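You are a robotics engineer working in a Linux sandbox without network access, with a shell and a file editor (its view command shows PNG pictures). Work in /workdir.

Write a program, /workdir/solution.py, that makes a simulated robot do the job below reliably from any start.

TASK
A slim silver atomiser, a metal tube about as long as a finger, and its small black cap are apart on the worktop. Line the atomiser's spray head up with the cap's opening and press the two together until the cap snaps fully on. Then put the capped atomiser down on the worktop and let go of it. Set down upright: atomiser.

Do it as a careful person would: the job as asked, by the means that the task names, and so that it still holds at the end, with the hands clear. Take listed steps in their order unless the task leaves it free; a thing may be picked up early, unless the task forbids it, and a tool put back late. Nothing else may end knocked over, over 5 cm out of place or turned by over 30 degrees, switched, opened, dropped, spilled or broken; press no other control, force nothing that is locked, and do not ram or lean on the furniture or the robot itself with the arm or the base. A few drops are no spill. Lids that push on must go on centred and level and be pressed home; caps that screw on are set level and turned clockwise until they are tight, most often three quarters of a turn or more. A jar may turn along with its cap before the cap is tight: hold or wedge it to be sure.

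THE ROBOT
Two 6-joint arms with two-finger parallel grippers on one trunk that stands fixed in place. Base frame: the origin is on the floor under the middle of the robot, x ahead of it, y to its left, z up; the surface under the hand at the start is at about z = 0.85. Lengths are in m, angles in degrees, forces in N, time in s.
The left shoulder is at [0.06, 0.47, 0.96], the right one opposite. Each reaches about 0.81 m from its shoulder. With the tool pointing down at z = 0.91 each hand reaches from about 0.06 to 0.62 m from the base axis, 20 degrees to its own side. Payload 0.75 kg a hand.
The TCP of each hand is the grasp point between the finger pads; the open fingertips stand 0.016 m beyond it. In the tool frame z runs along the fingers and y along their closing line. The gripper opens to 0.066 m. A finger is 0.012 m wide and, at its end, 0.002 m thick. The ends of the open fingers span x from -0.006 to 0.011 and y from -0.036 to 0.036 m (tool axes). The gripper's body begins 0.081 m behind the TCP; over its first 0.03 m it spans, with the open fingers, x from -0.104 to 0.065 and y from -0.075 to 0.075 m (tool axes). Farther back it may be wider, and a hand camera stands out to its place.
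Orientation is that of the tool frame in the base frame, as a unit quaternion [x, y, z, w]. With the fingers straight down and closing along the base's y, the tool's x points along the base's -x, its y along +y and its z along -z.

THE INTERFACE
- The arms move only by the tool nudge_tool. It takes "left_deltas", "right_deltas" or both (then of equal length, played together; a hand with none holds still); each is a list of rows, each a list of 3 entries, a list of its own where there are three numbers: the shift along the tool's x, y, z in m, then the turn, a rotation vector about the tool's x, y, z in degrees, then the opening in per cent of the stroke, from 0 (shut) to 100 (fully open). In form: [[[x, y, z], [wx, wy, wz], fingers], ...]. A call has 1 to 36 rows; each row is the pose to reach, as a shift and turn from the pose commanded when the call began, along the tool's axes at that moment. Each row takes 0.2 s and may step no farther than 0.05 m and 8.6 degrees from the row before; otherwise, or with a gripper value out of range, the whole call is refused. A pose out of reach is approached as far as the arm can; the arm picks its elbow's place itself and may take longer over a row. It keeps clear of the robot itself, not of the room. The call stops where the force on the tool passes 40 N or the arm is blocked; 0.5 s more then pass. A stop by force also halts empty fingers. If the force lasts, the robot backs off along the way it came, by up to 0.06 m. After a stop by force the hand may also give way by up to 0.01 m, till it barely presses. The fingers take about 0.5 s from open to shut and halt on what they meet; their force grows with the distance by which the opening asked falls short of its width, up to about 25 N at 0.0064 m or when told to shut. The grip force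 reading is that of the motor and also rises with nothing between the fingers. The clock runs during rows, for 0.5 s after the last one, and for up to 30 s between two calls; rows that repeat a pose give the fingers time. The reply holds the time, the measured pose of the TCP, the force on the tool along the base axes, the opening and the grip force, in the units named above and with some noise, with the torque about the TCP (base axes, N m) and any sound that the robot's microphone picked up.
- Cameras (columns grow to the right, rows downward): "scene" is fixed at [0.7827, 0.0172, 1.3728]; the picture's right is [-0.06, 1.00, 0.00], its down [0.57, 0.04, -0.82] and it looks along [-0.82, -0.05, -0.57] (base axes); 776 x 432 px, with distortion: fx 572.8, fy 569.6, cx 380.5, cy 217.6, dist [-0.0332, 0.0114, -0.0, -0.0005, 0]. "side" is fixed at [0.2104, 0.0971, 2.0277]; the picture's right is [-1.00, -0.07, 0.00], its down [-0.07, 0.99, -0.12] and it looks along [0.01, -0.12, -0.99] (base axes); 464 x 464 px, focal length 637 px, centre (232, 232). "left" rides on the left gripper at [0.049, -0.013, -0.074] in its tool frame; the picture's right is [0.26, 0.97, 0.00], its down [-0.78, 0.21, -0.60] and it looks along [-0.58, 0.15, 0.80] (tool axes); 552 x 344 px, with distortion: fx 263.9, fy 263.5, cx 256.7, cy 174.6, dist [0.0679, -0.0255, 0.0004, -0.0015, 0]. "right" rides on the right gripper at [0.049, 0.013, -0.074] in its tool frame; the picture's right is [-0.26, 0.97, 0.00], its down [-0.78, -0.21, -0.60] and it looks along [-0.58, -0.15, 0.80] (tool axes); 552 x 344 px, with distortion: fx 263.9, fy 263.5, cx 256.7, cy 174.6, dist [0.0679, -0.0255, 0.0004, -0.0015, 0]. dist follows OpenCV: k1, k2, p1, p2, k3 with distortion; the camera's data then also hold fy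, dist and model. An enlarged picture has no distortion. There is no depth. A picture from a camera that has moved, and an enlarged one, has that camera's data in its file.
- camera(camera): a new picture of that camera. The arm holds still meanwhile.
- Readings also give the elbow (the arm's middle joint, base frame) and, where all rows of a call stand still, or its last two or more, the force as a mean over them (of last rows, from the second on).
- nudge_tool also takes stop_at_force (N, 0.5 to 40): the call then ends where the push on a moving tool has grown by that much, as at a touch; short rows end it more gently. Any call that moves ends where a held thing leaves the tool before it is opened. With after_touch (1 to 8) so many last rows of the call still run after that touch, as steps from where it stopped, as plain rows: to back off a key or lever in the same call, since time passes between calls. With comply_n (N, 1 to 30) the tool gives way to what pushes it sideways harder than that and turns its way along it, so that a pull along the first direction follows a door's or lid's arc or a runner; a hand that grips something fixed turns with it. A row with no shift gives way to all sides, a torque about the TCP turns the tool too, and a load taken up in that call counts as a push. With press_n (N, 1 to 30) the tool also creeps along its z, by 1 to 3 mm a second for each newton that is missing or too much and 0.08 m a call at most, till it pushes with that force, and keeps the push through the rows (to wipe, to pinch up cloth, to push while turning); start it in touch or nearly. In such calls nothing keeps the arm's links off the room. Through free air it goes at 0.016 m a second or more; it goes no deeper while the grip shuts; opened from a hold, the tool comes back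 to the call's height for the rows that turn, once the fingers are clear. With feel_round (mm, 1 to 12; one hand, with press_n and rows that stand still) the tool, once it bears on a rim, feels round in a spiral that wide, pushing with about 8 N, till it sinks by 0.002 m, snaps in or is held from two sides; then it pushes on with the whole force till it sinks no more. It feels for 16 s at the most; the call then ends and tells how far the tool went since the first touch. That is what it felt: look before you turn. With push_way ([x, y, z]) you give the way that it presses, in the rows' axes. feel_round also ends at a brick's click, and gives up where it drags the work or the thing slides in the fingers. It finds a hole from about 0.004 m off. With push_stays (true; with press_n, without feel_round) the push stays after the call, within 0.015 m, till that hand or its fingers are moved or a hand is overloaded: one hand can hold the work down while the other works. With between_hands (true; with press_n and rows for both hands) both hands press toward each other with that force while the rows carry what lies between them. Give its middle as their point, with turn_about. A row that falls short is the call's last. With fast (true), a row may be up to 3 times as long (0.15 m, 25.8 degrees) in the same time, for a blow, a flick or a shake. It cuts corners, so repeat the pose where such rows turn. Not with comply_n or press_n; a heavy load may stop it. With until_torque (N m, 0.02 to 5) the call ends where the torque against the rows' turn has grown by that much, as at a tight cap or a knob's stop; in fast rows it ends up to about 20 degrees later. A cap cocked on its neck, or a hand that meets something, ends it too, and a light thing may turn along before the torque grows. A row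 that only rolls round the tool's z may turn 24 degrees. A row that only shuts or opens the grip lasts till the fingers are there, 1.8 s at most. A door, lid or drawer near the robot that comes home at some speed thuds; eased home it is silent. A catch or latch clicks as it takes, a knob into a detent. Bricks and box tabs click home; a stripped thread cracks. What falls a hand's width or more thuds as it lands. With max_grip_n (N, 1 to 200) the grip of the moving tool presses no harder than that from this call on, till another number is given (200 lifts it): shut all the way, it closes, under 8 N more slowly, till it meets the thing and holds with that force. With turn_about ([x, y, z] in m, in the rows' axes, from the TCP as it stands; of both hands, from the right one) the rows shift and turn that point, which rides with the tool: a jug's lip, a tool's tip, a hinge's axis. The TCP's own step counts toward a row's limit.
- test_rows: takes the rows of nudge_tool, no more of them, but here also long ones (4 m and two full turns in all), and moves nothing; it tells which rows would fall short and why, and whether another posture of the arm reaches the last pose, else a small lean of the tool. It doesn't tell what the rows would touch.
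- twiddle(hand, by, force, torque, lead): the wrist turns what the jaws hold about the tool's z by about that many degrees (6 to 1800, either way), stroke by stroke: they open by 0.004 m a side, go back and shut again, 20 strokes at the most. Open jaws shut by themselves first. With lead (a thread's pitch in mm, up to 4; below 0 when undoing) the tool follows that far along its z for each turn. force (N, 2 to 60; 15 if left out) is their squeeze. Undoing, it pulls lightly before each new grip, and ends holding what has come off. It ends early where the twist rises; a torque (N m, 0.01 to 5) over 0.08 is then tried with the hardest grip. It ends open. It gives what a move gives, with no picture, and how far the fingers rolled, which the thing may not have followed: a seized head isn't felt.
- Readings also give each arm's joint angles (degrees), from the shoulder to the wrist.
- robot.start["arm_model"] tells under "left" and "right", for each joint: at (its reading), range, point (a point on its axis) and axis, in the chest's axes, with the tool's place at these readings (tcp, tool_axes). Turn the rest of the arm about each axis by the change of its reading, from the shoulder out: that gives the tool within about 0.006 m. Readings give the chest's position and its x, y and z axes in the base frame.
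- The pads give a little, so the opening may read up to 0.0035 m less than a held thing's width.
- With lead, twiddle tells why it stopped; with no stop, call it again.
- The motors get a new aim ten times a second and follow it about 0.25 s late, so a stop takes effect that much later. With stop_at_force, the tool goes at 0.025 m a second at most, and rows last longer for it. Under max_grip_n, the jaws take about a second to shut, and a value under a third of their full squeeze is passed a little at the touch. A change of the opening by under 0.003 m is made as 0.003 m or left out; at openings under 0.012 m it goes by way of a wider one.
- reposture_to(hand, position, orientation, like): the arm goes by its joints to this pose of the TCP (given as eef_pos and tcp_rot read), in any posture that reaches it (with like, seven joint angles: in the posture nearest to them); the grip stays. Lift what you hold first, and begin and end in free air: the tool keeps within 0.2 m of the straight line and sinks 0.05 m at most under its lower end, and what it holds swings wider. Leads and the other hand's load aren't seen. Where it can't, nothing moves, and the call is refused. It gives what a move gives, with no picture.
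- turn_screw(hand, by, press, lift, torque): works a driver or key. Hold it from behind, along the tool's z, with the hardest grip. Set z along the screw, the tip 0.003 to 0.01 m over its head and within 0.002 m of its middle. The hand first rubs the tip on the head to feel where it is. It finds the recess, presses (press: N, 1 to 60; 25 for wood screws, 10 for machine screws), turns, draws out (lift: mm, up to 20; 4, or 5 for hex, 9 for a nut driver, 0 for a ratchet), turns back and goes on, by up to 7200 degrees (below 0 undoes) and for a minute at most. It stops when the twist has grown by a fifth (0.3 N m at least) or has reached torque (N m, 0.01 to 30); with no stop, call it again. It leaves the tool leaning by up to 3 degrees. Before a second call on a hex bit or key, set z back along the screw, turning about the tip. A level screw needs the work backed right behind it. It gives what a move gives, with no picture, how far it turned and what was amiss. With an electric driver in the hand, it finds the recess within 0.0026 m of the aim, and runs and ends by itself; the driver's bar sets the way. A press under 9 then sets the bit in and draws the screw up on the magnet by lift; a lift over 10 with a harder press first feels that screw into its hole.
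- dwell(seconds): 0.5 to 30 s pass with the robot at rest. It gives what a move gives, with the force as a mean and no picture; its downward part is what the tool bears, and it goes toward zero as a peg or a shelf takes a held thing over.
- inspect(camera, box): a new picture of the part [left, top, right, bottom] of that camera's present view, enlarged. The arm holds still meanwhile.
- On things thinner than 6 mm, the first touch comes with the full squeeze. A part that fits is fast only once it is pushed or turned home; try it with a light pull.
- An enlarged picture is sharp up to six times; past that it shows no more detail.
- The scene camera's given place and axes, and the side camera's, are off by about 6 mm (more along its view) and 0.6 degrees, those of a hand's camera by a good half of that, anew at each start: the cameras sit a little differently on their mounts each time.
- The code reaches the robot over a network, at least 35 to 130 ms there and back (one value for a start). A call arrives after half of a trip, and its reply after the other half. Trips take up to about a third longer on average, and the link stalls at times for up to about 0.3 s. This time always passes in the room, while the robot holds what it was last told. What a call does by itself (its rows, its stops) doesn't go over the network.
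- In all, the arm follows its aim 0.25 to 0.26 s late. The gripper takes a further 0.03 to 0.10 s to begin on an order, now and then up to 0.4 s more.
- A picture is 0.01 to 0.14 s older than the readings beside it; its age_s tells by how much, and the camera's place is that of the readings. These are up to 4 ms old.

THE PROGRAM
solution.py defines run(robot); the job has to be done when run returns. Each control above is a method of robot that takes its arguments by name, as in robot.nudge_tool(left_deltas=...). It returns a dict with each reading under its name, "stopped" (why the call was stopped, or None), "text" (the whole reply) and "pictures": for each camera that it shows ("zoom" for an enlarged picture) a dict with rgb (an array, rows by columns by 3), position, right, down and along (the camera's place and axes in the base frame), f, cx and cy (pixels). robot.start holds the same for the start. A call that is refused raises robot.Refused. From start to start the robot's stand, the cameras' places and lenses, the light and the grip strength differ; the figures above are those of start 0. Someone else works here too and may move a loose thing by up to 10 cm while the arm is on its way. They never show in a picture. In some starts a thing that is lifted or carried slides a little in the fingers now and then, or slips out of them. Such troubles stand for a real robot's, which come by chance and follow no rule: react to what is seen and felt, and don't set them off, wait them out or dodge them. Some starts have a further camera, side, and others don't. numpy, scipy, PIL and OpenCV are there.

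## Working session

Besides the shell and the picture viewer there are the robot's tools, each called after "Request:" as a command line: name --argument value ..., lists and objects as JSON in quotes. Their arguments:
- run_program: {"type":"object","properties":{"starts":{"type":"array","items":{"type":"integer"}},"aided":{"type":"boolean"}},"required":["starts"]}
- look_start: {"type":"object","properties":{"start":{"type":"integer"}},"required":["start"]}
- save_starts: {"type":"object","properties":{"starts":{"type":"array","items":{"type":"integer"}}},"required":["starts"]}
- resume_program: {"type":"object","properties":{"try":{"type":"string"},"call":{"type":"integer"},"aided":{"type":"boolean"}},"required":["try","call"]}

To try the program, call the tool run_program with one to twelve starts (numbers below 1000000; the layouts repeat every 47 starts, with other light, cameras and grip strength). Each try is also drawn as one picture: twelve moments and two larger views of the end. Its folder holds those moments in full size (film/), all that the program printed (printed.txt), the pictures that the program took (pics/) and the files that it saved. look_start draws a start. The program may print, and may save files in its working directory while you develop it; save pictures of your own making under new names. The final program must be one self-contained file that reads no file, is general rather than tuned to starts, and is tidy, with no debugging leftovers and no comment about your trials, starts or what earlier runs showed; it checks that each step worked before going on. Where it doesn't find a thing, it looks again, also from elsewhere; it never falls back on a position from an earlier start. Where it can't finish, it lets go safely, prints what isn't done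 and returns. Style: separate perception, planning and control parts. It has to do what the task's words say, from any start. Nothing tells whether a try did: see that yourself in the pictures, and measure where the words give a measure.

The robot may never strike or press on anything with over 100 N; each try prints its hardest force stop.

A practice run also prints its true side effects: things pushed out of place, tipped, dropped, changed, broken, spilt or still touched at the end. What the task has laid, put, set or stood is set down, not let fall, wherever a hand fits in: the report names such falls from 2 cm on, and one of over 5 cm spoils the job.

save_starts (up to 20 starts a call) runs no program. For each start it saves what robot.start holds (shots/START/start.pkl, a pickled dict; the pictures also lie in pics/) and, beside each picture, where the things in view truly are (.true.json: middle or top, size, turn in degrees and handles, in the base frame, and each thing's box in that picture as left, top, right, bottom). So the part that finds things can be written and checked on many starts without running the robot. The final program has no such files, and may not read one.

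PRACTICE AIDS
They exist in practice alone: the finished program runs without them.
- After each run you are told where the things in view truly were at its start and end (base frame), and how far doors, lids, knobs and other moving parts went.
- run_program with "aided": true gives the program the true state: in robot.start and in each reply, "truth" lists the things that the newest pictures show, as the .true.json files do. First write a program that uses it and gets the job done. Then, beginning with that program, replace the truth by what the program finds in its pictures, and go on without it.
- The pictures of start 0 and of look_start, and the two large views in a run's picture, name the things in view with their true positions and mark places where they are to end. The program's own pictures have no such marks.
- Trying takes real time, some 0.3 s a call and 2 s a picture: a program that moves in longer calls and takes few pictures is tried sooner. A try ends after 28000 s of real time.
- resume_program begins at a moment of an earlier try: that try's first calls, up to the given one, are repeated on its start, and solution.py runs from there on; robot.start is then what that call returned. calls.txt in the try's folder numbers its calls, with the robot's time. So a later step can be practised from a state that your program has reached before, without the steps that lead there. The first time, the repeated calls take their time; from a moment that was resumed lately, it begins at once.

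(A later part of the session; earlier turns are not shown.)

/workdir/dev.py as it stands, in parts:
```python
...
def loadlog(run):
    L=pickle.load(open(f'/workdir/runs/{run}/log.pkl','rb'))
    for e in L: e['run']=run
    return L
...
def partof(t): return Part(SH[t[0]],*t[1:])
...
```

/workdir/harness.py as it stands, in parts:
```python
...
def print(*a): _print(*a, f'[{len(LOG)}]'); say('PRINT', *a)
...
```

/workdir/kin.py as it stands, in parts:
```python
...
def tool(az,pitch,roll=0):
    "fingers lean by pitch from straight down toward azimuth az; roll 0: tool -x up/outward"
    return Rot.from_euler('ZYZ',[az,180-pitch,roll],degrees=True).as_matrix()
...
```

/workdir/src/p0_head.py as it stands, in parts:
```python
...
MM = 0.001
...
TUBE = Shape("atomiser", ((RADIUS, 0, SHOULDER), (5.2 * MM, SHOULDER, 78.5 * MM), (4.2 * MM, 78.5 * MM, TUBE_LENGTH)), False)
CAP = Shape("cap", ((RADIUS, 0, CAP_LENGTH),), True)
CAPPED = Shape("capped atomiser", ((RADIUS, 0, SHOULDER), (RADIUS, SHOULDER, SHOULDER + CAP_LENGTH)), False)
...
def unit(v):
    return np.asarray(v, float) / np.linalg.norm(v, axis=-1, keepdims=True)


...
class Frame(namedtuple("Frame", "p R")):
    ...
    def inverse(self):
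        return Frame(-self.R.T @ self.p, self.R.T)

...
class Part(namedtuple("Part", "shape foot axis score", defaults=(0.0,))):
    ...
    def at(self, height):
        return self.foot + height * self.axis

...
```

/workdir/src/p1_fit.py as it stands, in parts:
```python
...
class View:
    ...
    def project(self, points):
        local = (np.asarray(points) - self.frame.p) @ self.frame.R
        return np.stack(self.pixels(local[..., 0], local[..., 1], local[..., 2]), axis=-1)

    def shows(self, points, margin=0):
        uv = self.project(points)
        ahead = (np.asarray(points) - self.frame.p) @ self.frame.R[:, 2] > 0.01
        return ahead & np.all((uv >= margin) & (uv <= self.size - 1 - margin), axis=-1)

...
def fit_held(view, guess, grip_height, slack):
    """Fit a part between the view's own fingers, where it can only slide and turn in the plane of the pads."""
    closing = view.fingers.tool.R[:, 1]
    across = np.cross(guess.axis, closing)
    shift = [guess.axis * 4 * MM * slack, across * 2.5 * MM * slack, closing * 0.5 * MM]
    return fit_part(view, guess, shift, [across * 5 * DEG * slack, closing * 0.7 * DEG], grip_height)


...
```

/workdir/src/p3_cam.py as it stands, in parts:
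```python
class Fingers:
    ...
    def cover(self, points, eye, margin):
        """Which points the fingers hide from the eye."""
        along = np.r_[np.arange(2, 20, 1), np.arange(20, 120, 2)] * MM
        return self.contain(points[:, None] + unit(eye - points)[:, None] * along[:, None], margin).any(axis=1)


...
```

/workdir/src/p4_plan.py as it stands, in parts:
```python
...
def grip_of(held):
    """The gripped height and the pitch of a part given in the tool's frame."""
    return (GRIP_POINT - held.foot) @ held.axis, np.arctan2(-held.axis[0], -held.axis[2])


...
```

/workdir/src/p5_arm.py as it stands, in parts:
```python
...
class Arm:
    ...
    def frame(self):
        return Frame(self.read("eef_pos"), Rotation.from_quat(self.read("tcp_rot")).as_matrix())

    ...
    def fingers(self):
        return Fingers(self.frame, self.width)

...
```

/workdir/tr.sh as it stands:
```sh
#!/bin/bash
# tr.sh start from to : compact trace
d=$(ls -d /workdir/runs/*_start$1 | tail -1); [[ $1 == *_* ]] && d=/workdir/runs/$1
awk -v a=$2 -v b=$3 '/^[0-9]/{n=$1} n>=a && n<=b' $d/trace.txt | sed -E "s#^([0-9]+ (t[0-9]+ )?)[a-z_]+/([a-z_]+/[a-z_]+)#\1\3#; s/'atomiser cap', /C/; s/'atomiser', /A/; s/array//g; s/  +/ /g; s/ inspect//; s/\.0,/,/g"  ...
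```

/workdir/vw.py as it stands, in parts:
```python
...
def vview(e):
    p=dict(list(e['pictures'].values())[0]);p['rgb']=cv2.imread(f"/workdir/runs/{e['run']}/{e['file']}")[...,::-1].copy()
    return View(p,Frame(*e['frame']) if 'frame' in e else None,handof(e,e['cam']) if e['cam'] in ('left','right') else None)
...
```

View /workdir/runs/020_start14/film.png

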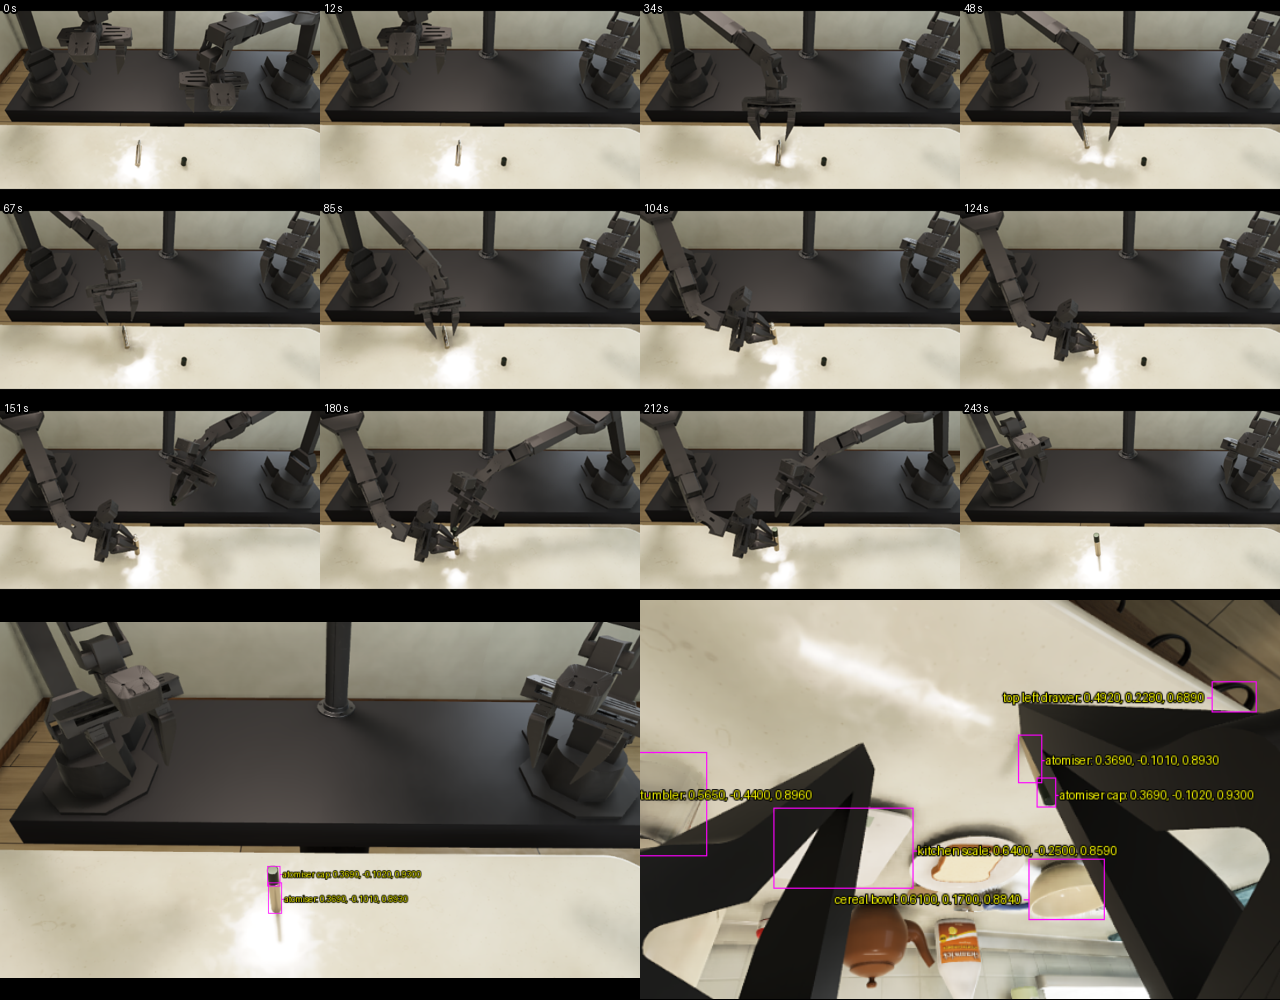

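```bash
cd /workdir && cp solution.py old/sol_020.py; ./tr.sh 14 15 45 "lower_to_touch\|fit cap"; echo; grep -h "fused\|true_axis \[\|heard\|look_at_load (" runs/020_start14/trace.txt | cut -c1-130
```

```text
15 t34 pick_up/swing_to r 31 [ 367. -105.8 944.2] w 0.066 Fz 0.1 
16 pick_up/find right camera [(A[0.367, -0.1, 0.858], -90, 90), (C[0.4, 0.03, 0.862], -90, 0)]
17 pick_up/find right [(A[0.367, -0.1, 0.858], -90, 90), (C[0.4, 0.03, 0.862], -90, 0)]
 fit atomis 0.45 [368.3 -95.5 857.7] [-1. -0.01 -0.01] moved [ 2.1 0.6 -0. ] 0.4
 fit atomis 0.14 [369. -95.9 858.5] [1. 0.09 0.02] moved [2.8 0.3 0.8] 4.5
18 t37 move/move r 5 [367.4 -93.6 895.1] w 0.0499 Fz 6.7 
19 look/check right [(A[0.309, -0.146, 0.858], -76, 90), (C[0.4, 0.03, 0.862], -90, 0)]
 fit atomis 0.07 [376.9 -92.3 861.8] [-1. -0.02 -0. ] moved [8.6 3.2 4. ] 0.8
PRINT Starting over: the atomiser is no longer in front of the right hand.
20 t40 pick_up/swing_to r 6 [370.3 -97.3 946. ] w 0.066 Fz -8.4 
21 pick_up/find right camera [(A[0.309, -0.146, 0.858], -76, 90), (C[0.4, 0.03, 0.862], -90, 0)]
22 pick_up/find right [(A[0.309, -0.146, 0.858], -76, 90), (C[0.4, 0.03, 0.862], -90, 0)]
 fit atomis 0.2 [ 310.5 -141.9 856.4] [-0.97 -0.26 -0.01] moved [-10.5 -2.5 -1.4] 3.1
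 fit atomis 0.09 [ 319.5 -138.9 872.6] [0.97 0.23 0.02] moved [-1.5 0.5 14.9] 4.9
PRINT Starting over: the atomiser is not where it was.
23 sightings/find scene camera [(A[0.309, -0.146, 0.858], -76, 90), (C[0.4, 0.03, 0.862], -90, 0)]
24 sightings/find scene [(A[0.309, -0.146, 0.858], -76, 90), (C[0.4, 0.03, 0.862], -90, 0)]
 fit atomis 0.19 [ 329.4 -146. 893. ] [-0.02 -0.03 1. ] moved [-8. 1.2 0. ] 1.7
25 sightings/find scene [(A[0.309, -0.146, 0.858], -76, 90), (C[0.4, 0.03, 0.862], -90, 0)]
 fit atomis 0.2 [ 305.1 -151.6 860.5] [-0.97 -0.25 0.02] moved [-3.9 3.9 2.7] 10.3
 fit atomis 0.13 [ 302.4 -159.7 859.4] [0.86 0.51 0.05] moved [-6.6 -4.2 1.7] 6.6
26 sightings/find side camera [(A[0.309, -0.146, 0.858], -76, 90), (C[0.4, 0.03, 0.862], -90, 0)]
27 sightings/find side [(A[0.309, -0.146, 0.858], -76, 90), (C[0.4, 0.03, 0.862], -90, 0)]
 fit atomis 0.06 [372.7 9.5 892.8] [ 0.02 -0.01 1. ] moved [-5.4 2.2 -0.2] 1.3
28 sightings/find side [(A[0.309, -0.146, 0.858], -76, 90), (C[0.4, 0.03, 0.862], -90, 0)]
 fit atomis 0.04 [ 534.2 -182.7 857.8] [-0.71 -0.7 0. ] moved [ 2.3 -3.2 0.1] 3.0
 fit atomis 0.01 [ 529.1 -187.6 857.9] [0.73 0.69 0. ] moved [-2.7 -8. 0.1] 1.8
29 sightings/find side [(A[0.309, -0.146, 0.858], -76, 90), (C[0.4, 0.03, 0.862], -90, 0)]
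 fit atomis 0.14 [ 524.8 -179.3 894.3] [0.03 0.05 1. ] moved [15. 1.7 1.3] 3.2
30 t56 park/swing_to r 30 [ 281.7 -269.9 1056.6] w 0.066 Fz 3.8 
31 sightings/find scene camera [(A[0.309, -0.146, 0.858], -76, 90), (C[0.4, 0.03, 0.862], -90, 0)]
32 sightings/find scene [(A[0.309, -0.146, 0.858], -76, 90), (C[0.4, 0.03, 0.862], -90, 0)]
 fit atomis 0.25 [ 301.6 -151.5 856.1] [-0.97 -0.24 0. ] moved [-5.9 0.2 -1.7] 0.5
 fit atomis 0.1 [ 299. -152.6 859. ] [0.94 0.34 0.07] moved [-8.6 -1. 1.2] 6.6
33 sightings/find scene [(A[0.309, -0.146, 0.858], -76, 90), (C[0.4, 0.03, 0.862], -90, 0)]
 fit atomis 0.14 [ 330. -145.6 893.2] [-0.02 -0.01 1. ] moved [-5. -0.1 0.2] 1.2
34 sightings/find side camera [(A[0.309, -0.146, 0.858], -76, 90), (C[0.4, 0.03, 0.862], -90, 0)]
35 sightings/find side [(A[0.309, -0.146, 0.858], -76, 90), (C[0.4, 0.03, 0.862], -90, 0)]
 fit atomis 0.44 [ 304.9 -149.8 854.4] [-0.97 -0.25 -0.01] moved [-0. -0.3 -3.4] 0.7
 fit atomis 0.08 [ 304.5 -150.6 859.7] [0.98 0.19 0.02] moved [-0.4 -1.2 1.9] 3.4
36 t67 pick_up/swing_to r 31 [ 308.8 -149.7 949.2] w 0.066 Fz 5.4 
37 pick_up/find right camera [(A[0.309, -0.146, 0.858], -76, 90), (C[0.4, 0.03, 0.862], -90, 0)]
38 pick_up/find right [(A[0.309, -0.146, 0.858], -76, 90), (C[0.4, 0.03, 0.862], -90, 0)]
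 fit atomis 0.31 [ 310.1 -140.7 857.4] [-0.97 -0.26 -0.01] moved [-4. 0.9 -0.3] 2.4
 fit atomis 0.13 [ 314.7 -141.8 871.8] [0.95 0.3 0.02] moved [ 0.6 -0.2 14.1] 0.9
39 t70 pick_up/swing_to r 3 [ 312.8 -138.5 952.2] w 0.066 Fz -1.9 
40 pick_up/find right camera [(A[0.309, -0.146, 0.858], -76, 90), (C[0.4, 0.03, 0.862], -90, 0)]
41 pick_up/find right [(A[0.309, -0.146, 0.858], -76, 90), (C[0.4, 0.03, 0.862], -90, 0)]
 fit atomis 0.36 [ 310.1 -140.9 858.2] [-0.97 -0.25 -0.03] moved [-4.9 0.7 0.5] 3.8
 fit atomis 0.17 [ 310. -138.8 855.8] [0.96 0.29 0.04] moved [-5. 2.8 -1.9] 2.7
42 t74 pick_up/swing_to r 3 [ 314.5 -140.1 951.2] w 0.066 Fz -1.0 
43 pick_up/find right camera [(A[0.309, -0.146, 0.858], -76, 90), (C[0.4, 0.03, 0.862], -90, 0)]
44 pick_up/find right [(A[0.309, -0.146, 0.858], -76, 90), (C[0.4, 0.03, 0.862], -90, 0)]
 fit atomis 0.33 [ 309.9 -140.5 857. ] [-0.97 -0.26 0.01] moved [-4.7 1.2 -0.7] 2.5
 fit atomis 0.15 [ 309.8 -138.5 855.5] [0.96 0.29 0.04] moved [-4.9 3.1 -2.2] 2.1
45 t77 move/move r 5 [ 309. -140.9 897.1] w 0.0499 Fz 5.7 

  >> look_at_load (True, 'right', array([36.8, 59. ]), array([ 1.2, -0.1, 11. ]))
  >> look_at_load (True, 'right', array([37.7, 55.6]), array([ 0.8,  0.3, 11.2]))
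  >> true_axis [ 0.  -2.9]
  >> look_at_load (True, 'left', array([15.7, 52.1]), array([1.5, 0.2, 9.9]))
  >> fused 2 [-2.1 -0.3 15.6] [-4.4  1.5]
  >> fused 2 [-1.3  0.6  1.5] [-1.2  1.1]
  >> fused 2 [ 2.6 -0.3  6.2] [-0.6  0.8]
  >> fused 2 [0.9 1.4 4.2] [ 0.2 -1.2]
  >> fused 2 [-0.2 -1.   2.8] [ 1.8 -1.8]
  >> fused 2 [-0.9  0.1  1.3] [-1.8  1.8]
125 t202 put_cap_on/press_home/press l 2 [ 364.7 -100.7  938.6] w 0.0144 Fz 8.1 ['heard: snap']
127 t205 put_cap_on/let_go/set_opening l 3 [ 365.5 -100.9  940. ] w 0.0194 Fz 1.8 ['heard: pop']
  >> look_at_load (True, 'right', array([37.2, 55.6]), array([ 1.5,  0.1, 10.2]))
  >> true_axis [-0.9 -0.6]
  >> look_at_load (True, 'right', array([38.5, 53.9]), array([2. , 0.5, 9.3]))
```

```bash
cd /workdir && grep -H "heard" runs/0{19,20}*/trace.txt | cut -c6-150; ./tr.sh 14 108 131 "fit "; python - <<'E'
from dev import *
for run in sorted(glob.glob('/workdir/runs/020*')):
    L=loadlog(run.split('/')[-1]);e=[e for e in L if e['truth'] and len([t for t in e['truth'] if t['name'].startswith('atomiser')])==2][-1]
    print(run[-11:],[(t['centre'],t['tilt']) for t in e['truth'] if t['name'].startswith('atomiser')])
print([t for t in e['truth'] if t['name'].startswith('atomiser')])
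E
```

```text
019_start3/trace.txt:90 t136 put_cap_on/press_home/press l 2 [345.7 -44.9 937.9] w 0.0144 Fz 9.3 ['heard: snap']
019_start5/trace.txt:304 t387 put_cap_on/press_home/press l 2 [281.6 -95.5 943.9] w 0.0143 Fz 6.1 ['heard: snap']
020_start10/trace.txt:86 t141 put_cap_on/slip_on l 10 [305.1 -97.8 937.5] w 0.0144 Fz -0.4 ['the left tool went since the first touch: [0.0005, -
020_start11/trace.txt:90 t145 put_cap_on/slip_on l 10 [421.7 -45.4 938.2] w 0.0146 Fz -0.1 ['the left tool went since the first touch: [0.0005, -
020_start12/trace.txt:92 t140 slip_on/lower_to_touch/press l 2 [398.5  -2.8 938.2] w 0.0143 Fz 1.3 ['heard: snap']
020_start14/trace.txt:125 t202 put_cap_on/press_home/press l 2 [ 364.7 -100.7  938.6] w 0.0144 Fz 8.1 ['heard: snap']
020_start14/trace.txt:127 t205 put_cap_on/let_go/set_opening l 3 [ 365.5 -100.9  940. ] w 0.0194 Fz 1.8 ['heard: pop']
020_start15/trace.txt:90 t132 put_cap_on/slip_on/lower_to_touch l 6 [331.9 -74.3 933.6] w 0.0145 Fz 7.4 ['heard: snap']
020_start9/trace.txt:109 t164 put_cap_on/press_home/press l 2 [372.6 -97.6 941.8] w 0.0143 Fz 12.6 ['heard: snap']
108 line_up/sight left [(A[0.365, -0.105, 0.894], 154, 1), (C[0.365, -0.106, 0.951], -95, 1)]
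109 line_up/sight right [(A[0.365, -0.105, 0.894], 154, 1), (C[0.365, -0.106, 0.95], -95, 1)]
 view [-5.1 1.9 4.4] [ 1.6 -1.3]
 view [0.4 8. 6.4] [ 0.2 -7.6]
 >> fused 2 [-0.2 -1. 2.8] [ 1.8 -1.8]
110 t180 move/move l 13 [363.9 -99.4 959.2] w 0.0144 Fz 4.4 
111 line_up/sight left [(A[0.365, -0.105, 0.894], 154, 1), (C[0.364, -0.104, 0.95], -96, 2)]
112 line_up/sight right [(A[0.365, -0.105, 0.894], 154, 1), (C[0.364, -0.104, 0.949], -96, 2)]
 view [-5.8 3.1 3.1] [-1. 1.1]
 view [-0.3 8.7 4.1] [-1.4 4.8]
 >> fused 2 [-0.9 0.1 1.3] [-1.8 1.8]
113 t182 slip_on/lower_to_touch l 4 [363.1 -99.9 958.6] w 0.0144 Fz -1.6 
114 t184 slip_on/lower_to_touch l 5 [363.4 -99.9 955.4] w 0.0144 Fz 4.6 
115 t186 slip_on/lower_to_touch l 5 [ 364.2 -100.4 953.3] w 0.0144 Fz 5.4 
116 t187 slip_on/lower_to_touch l 5 [ 364.6 -100. 949.9] w 0.0144 Fz 6.4 
117 t189 slip_on/lower_to_touch l 5 [364.9 -99.9 946.7] w 0.0144 Fz 5.3 
118 t191 slip_on/lower_to_touch l 5 [364.8 -99.4 943.3] w 0.0144 Fz 5.7 
119 t192 slip_on/lower_to_touch l 5 [364.2 -99.3 941.3] w 0.0144 Fz 3.7 
120 t194 slip_on/lower_to_touch l 5 [364.3 -99.6 940.4] w 0.0144 Fz 6.6 
121 t196 slip_on/lower_to_touch l 7 [ 364.4 -100.1 939.9] w 0.0144 Fz 7.3 
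122 t198 slip_on/lower_to_touch l 9 [ 364.8 -101.1 939.7] w 0.0144 Fz 8.8 
123 t200 lower_to_touch/press l 2 [ 364.5 -100.8 940. ] w 0.0144 Fz -2.9 
124 t201 press_home/press l 2 [ 364.3 -100.8 939.8] w 0.0144 Fz 4.6 
125 t202 press_home/press l 2 [ 364.7 -100.7 938.6] w 0.0144 Fz 8.1 ['heard: snap']
126 t203 press_home/press l 2 [ 364.8 -100.6 938.8] w 0.0144 Fz -2.6 
 >> press_home True
127 t205 let_go/set_opening l 3 [ 365.5 -100.9 940. ] w 0.0194 Fz 1.8 ['heard: pop']
128 t207 let_go/set_opening l 3 [ 366.4 -100.2 940.1] w 0.0492 Fz -0.8 
129 t208 move/move l 5 [337.4 -76.8 979.4] w 0.0494 Fz -2.3 
130 t210 move/move r 3 [ 360.3 -111.6 909. ] w 0.0144 Fz -8.2 
131 check_grip/look_at_load right camera [(A[0.366, -0.105, 0.913], 154, 1), (C[0.366, -0.105, 0.951], -95, 1)]
 >> look_at_load (True, 'right', ([37.2, 55.6]), ([ 1.5, 0.1, 10.2]))
020_start10 [([0.311, -0.093, 0.893], 0), ([0.311, -0.093, 0.929], 0)]
020_start11 [([0.428, -0.045, 0.893], 0), ([0.428, -0.045, 0.929], 0)]
020_start12 [([0.404, 0.002, 0.893], 0), ([0.404, 0.002, 0.929], 0)]
020_start14 [([0.369, -0.101, 0.893], 0), ([0.369, -0.102, 0.93], 0)]
020_start15 [([0.329, -0.083, 0.893], 0), ([0.329, -0.083, 0.929], 0)]
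/020_start9 [([0.379, -0.094, 0.893], 0), ([0.379, -0.094, 0.929], 0)]
[{'name': 'atomiser', 'centre': [0.379, -0.094, 0.893], 'size': [0.016, 0.016, 0.086], 'yaw': -116.0, 'tilt': 0, 'foot_top_z': [0.85, 0.936]}, {'name': 'atomiser cap', 'centre': [0.379, -0.094, 0.929], 'size': [0.016, 0.016, 0.025], 'yaw': -90.0, 'tilt': 0, 'foot_top_z': [0.916, 0.941]}]
```

```bash
cd /workdir && for s in 10 11; do grep -h "fused" runs/020_start$s/trace.txt | tail -1;  grep -h "slip_on\|press_home" runs/020_start$s/trace.txt | grep -v "line_up\|move" | sed -E 's#[a-z_]+/([a-z_]+/[a-z_]+)#\1#'| cut -c1-400; done; grep -h "slip_on/lower\|lower_to_touch/press\|press_home\|let_go" runs/020_start{12,15}/trace.txt | grep " l " | tail -22 | sed -E 's#[a-z_]+/([a-z_]+/[a-z_]+)#\1#'| cut -c1-100
```

```text
  >> fused 2 [-0.6  0.1  3.1] [ 1.2 -2. ]
82 t133 slip_on/lower_to_touch l 4 [304.9 -97.1 947.5] w 0.0144 Fz -1.5 
83 t135 slip_on/lower_to_touch l 5 [304.4 -97.1 947.7] w 0.0144 Fz -0.6 
84 t136 slip_on/lower_to_touch l 3 [304.  -97.  946.6] w 0.0144 Fz -0.4 
85 t137 lower_to_touch/press l 2 [304.1 -96.8 946.2] w 0.0144 Fz 0.6 
86 t141 put_cap_on/slip_on l 10 [305.1 -97.8 937.5] w 0.0144 Fz -0.4 ['the left tool went since the first touch: [0.0005, -0.0002, -0.0011]', 'heard: snap', 'stopped in row 10 (left hand): it sank and bears again, or is held from two sides; the commanded pose is now t']
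87 t142 slip_on/press l 2 [304.9 -97.7 937.6] w 0.0144 Fz -4.2 
88 t143 press_home/press l 2 [304.9 -97.7 937.6] w 0.0144 Fz -3.6 
  >> press_home True
  >> fused 2 [1.3 1.3 4.6] [-3.9  3. ]
85 t136 slip_on/lower_to_touch l 4 [417.  -41.3 955. ] w 0.0146 Fz -2.6 
86 t137 slip_on/lower_to_touch l 3 [417.5 -41.2 951.4] w 0.0146 Fz -0.7 
87 t139 slip_on/lower_to_touch l 3 [418.9 -42.5 950.3] w 0.0146 Fz 1.4 
88 t140 slip_on/lower_to_touch l 2 [420.  -42.3 950.9] w 0.0146 Fz 2.3 
89 t141 lower_to_touch/press l 2 [419.5 -42.3 950.4] w 0.0146 Fz -1.5 
90 t145 put_cap_on/slip_on l 10 [421.7 -45.4 938.2] w 0.0146 Fz -0.1 ['the left tool went since the first touch: [0.0005, -0.0012, -0.0118]', 'heard: snap', 'stopped in row 10 (left hand): it sank and bears again, or is held from two sides; the commanded pose is now t']
91 t146 slip_on/press l 2 [422.1 -45.6 938.4] w 0.0146 Fz 2.4 
92 t147 press_home/press l 2 [422.5 -46.1 938.5] w 0.0146 Fz 2.0 
  >> press_home True
88 t134 slip_on/lower_to_touch l 4 [398.   -1.1 940.7] w 0.0143 Fz 3.4 
89 t136 slip_on/lower_to_touch l 3 [398.   -2.1 939.3] w 0.0143 Fz 4.1 
90 t137 slip_on/lower_to_touch l 5 [398.7  -2.4 939.1] w 0.0143 Fz 6.3 
91 t139 slip_on/lower_to_touch l 6 [399.1  -2.9 938.7] w 0.0143 Fz 10.9 
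92 t140 lower_to_touch/press l 2 [398.5  -2.8 938.2] w 0.0143 Fz 1.3 ['heard: snap']
93 t141 press_home/press l 2 [398.5  -2.8 938.2] w 0.0143 Fz 1.8 
94 t142 let_go/set_opening l 3 [398.8  -2.5 938.3] w 0.0192 Fz 0.1 
95 t144 let_go/set_opening l 3 [399.1  -1.9 938.2] w 0.0493 Fz 0.5 
82 t121 slip_on/lower_to_touch l 3 [330.  -76.2 953. ] w 0.0145 Fz 5.5 
83 t122 slip_on/lower_to_touch l 4 [330.4 -76.  950.8] w 0.0145 Fz 6.1 
84 t124 slip_on/lower_to_touch l 4 [330.3 -75.2 946.2] w 0.0145 Fz 6.6 
85 t125 slip_on/lower_to_touch l 3 [330.8 -75.2 945.5] w 0.0145 Fz 7.6 
86 t126 slip_on/lower_to_touch l 4 [331.4 -75.1 942.9] w 0.0145 Fz 6.2 
87 t128 slip_on/lower_to_touch l 5 [331.4 -74.9 939.4] w 0.0145 Fz 6.5 
88 t129 slip_on/lower_to_touch l 4 [331.6 -74.8 936. ] w 0.0145 Fz 5.7 
89 t131 slip_on/lower_to_touch l 4 [331.9 -74.7 934.9] w 0.0145 Fz 7.7 
90 t132 slip_on/lower_to_touch l 6 [331.9 -74.3 933.6] w 0.0145 Fz 7.4 ['heard: snap']
91 t134 slip_on/lower_to_touch l 7 [332.  -74.4 933.6] w 0.0145 Fz 9.5 
92 t135 lower_to_touch/press l 2 [332.1 -74.4 933.7] w 0.0145 Fz -0.7 
93 t136 press_home/press l 2 [332.4 -74.4 933.8] w 0.0145 Fz 3.0 
94 t138 let_go/set_opening l 3 [331.2 -74.1 932.7] w 0.0193 Fz -0.8 
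95 t139 let_go/set_opening l 3 [331.3 -74.2 933. ] w 0.0495 Fz -1.5 
```

```bash
cd /workdir && cat > st.py <<'E'
from dev import *
import collections
S=collections.defaultdict(list)
for run in sorted(r for a in sys.argv[1:] for r in glob.glob(f'/workdir/runs/{a}*')):
    if not glob.glob(run+'/log.pkl'): continue
    for i,e in enumerate(loadlog(run.split('/')[-1])):
        tag=e['tag'].split('/')[-1]
        if tag=='find' or not e['fits']: continue
        for k,f in enumerate(e['fits']): S[tag,e['cam'],f['fit'][0][:7],k].append((round(f['fit'][3],2),run.split('/')[-1].replace('_start','_')+f':{i}'))
for k,v in sorted(S.items()):
    v.sort();print(k,len(v),'med',v[len(v)//2][0],' '.join(f'{a}({b})' for a,b in v[:3]))
E
python st.py 020 019_start3
```

```text
('check', 'left', 'cap', 0) 16 med 0.66 0.6(019_3:51) 0.6(020_10:54) 0.62(019_3:49)
('check', 'right', 'atomise', 0) 16 med 0.46 0.07(020_14:19) 0.07(020_9:16) 0.41(019_3:10)
('check', 'right', 'capped ', 0) 7 med 0.69 0.59(020_15:114) 0.61(020_12:115) 0.67(020_14:148)
('look', 'left', 'atomise', 0) 14 med 0.53 0.36(020_12:63) 0.49(019_3:60) 0.5(020_12:60)
('look_at_load', 'left', 'cap', 0) 7 med 0.67 0.53(020_11:60) 0.57(020_14:88) 0.57(020_9:71)
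('look_at_load', 'right', 'atomise', 0) 14 med 0.6 0.44(020_15:32) 0.5(020_10:30) 0.5(020_11:29)
('look_at_load', 'right', 'capped ', 0) 14 med 0.65 0.54(020_14:131) 0.54(020_15:98) 0.55(020_14:144)
('sight', 'left', 'atomise', 1) 40 med 0.51 0.42(019_3:62) 0.46(020_11:68) 0.46(020_9:94)
('sight', 'left', 'cap', 0) 40 med 0.55 0.39(020_9:88) 0.42(020_10:68) 0.43(020_11:71)
('sight', 'right', 'atomise', 0) 40 med 0.56 0.39(020_9:86) 0.4(020_9:92) 0.43(020_10:69)
('sight', 'right', 'cap', 1) 40 med 0.57 0.19(020_9:80) 0.22(020_9:83) 0.26(020_10:72)
('true_axis', 'left', 'capped ', 0) 7 med 0.58 0.31(019_3:98) 0.56(020_14:133) 0.58(020_10:95)
('true_axis', 'scene', 'atomise', 0) 7 med 0.56 0.51(020_14:63) 0.54(019_3:27) 0.54(020_10:33)
('true_axis', 'scene', 'capped ', 0) 7 med 0.66 0.59(020_14:132) 0.6(020_11:98) 0.62(019_3:97)
```

```bash
cd /workdir && cat > f9.py <<'E'
from vw import *
from multiprocessing import Pool
def job(a):
    run,i=a;e=loadlog(run)[i];v=vview(e);g=partof(e['fits'][0]['guess']);h=grip_of(v.fingers.tool.inverse()@g)[0]
    F=[fit_held(v,g._replace(shape=s),h,1) for s in (TUBE,CAPPED)];R=fit_held(v,g._replace(foot=g.at(2*h),axis=-g.axis),h,2.5)
    return run,i,g.shape.name,[round(f.score,2) for f in F],round(R.score,2)
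J=[(r,i) for r in [x.split('/')[-1] for x in sorted(glob.glob('/workdir/runs/020*'))] for i,e in enumerate(loadlog(r)) if e['tag'].endswith('look_at_load') and e['cam']=='right']
with Pool(2) as P:
    for r in P.map(job,J): print(*r)
E
python f9.py
```

```text
020_start10 30 atomiser [0.5, 0.4] 0.38
020_start10 32 atomiser [0.6, 0.48] 0.29
020_start10 93 capped atomiser [0.41, 0.62] 0.57
020_start10 107 capped atomiser [0.38, 0.6] 0.58
020_start11 29 atomiser [0.49, 0.46] 0.39
020_start11 31 atomiser [0.64, 0.52] 0.34
020_start11 97 capped atomiser [0.4, 0.67] 0.6
020_start11 111 capped atomiser [0.4, 0.66] 0.6
020_start12 28 atomiser [0.54, 0.47] 0.39
020_start12 30 atomiser [0.7, 0.53] 0.33
020_start12 98 capped atomiser [0.33, 0.69] 0.55
020_start12 111 capped atomiser [0.44, 0.65] 0.57
020_start14 60 atomiser [0.53, 0.36] 0.41
020_start14 62 atomiser [0.66, 0.49] 0.39
020_start14 131 capped atomiser [0.35, 0.54] 0.5
020_start14 144 capped atomiser [0.37, 0.55] 0.51
020_start15 32 atomiser [0.44, 0.39] 0.35
020_start15 34 atomiser [0.68, 0.42] 0.3
020_start15 98 capped atomiser [0.36, 0.54] 0.52
020_start15 110 capped atomiser [0.38, 0.6] 0.57
020_start9 45 atomiser [0.54, 0.41] 0.33
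020_start9 47 atomiser [0.64, 0.54] 0.33
020_start9 115 capped atomiser [0.34, 0.7] 0.59
020_start9 128 capped atomiser [0.36, 0.64] 0.54
```

```bash
cd /workdir && cat > f10.py <<'E'
from vw import *
import collections
def shade(view,part,low,high,q):
    across=unit(np.cross(part.axis,part.middle-view.frame.p));toward=np.cross(part.axis,across)
    pts=np.array([part.at(z)+across*s for z in np.linspace(low,high,12) for s in np.linspace(-3.5,3.5,7)*MM])
    ok=view.shows(pts)
    if view.fingers: ok&=~view.fingers.cover(pts,view.frame.p,0.5*MM)
    if ok.sum()<8: return np.nan
    u,v=np.rint(view.project(pts[ok])).astype(int).T
    return np.percentile(view.rgb[v,u].mean(axis=1),q)
S=collections.defaultdict(list)
for r in [x.split('/')[-1] for x in sorted(glob.glob('/workdir/runs/020*')+glob.glob('/workdir/runs/019*'))]:
    for i,e in enumerate(loadlog(r)):
        for f in e['fits']:
            p=partof(f['fit']);tag=e['tag'].split('/')[-1]
            if p.shape is CAP or p.score<0.33 or tag=='sight': continue
            v=vview(e);S[tag,e['cam'],p.shape.name,p.standing].append([shade(v,p,0.069,0.084,75),shade(v,p,0.005,0.062,75),np.percentile(v.rgb.mean(axis=2),90)])
for k,v in sorted(S.items()):
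    v=np.array(v);f=lambda x:np.round(np.nanpercentile(x,[0,50,100]),2);print(k,len(v),'head',f(v[:,0]),'/body',f(v[:,0]/v[:,1]),'/bg',f(v[:,0]/v[:,2]))
E
python f10.py
```

```text
('check', 'right', 'atomiser', np.False_) 22 head [102.   134.96 159.75] /body [0.99 1.59 1.98] /bg [0.66 0.75 0.84]
('check', 'right', 'capped atomiser', np.True_) 8 head [ 6.67 10.17 12.33] /body [0.08 0.1  0.11] /bg [0.04 0.05 0.06]
('find', 'right', 'atomiser', np.False_) 14 head [ 74.42 128.88 149.33] /body [1.35 1.75 1.89] /bg [0.6  0.75 0.81]
('find', 'scene', 'atomiser', np.False_) 9 head [120.42 148.67 191.42] /body [0.94 1.16 2.02] /bg [0.63 0.85 1.07]
('find', 'side', 'atomiser', np.False_) 5 head [ 72.5  140.   160.33] /body [0.84 0.95 1.13] /bg [0.53 0.71 0.86]
('look', 'left', 'atomiser', np.True_) 16 head [119.75 165.75 212.42] /body [0.85 1.43 1.6 ] /bg [0.55 0.87 0.92]
('look_at_load', 'right', 'atomiser', np.False_) 8 head [112.67 131.88 163.42] /body [0.93 1.3  1.45] /bg [0.55 0.65 0.76]
('look_at_load', 'right', 'atomiser', np.True_) 8 head [130.67 151.83 188.33] /body [1.15 1.41 1.62] /bg [0.67 0.74 0.87]
('look_at_load', 'right', 'capped atomiser', np.True_) 16 head [ 3.    8.75 13.67] /body [0.03 0.08 0.11] /bg [0.02 0.04 0.06]
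('true_axis', 'left', 'capped atomiser', np.True_) 7 head [ 10.67  16.67 188.  ] /body [0.09 0.12 1.94] /bg [0.05 0.08 1.07]
('true_axis', 'scene', 'atomiser', np.True_) 8 head [112.42 156.88 180.83] /body [1.01 1.45 1.6 ] /bg [0.57 0.89 0.99]
('true_axis', 'scene', 'capped atomiser', np.True_) 8 head [ 5.33 24.67 56.75] /body [0.05 0.22 0.74] /bg [0.03 0.14 0.24]
```

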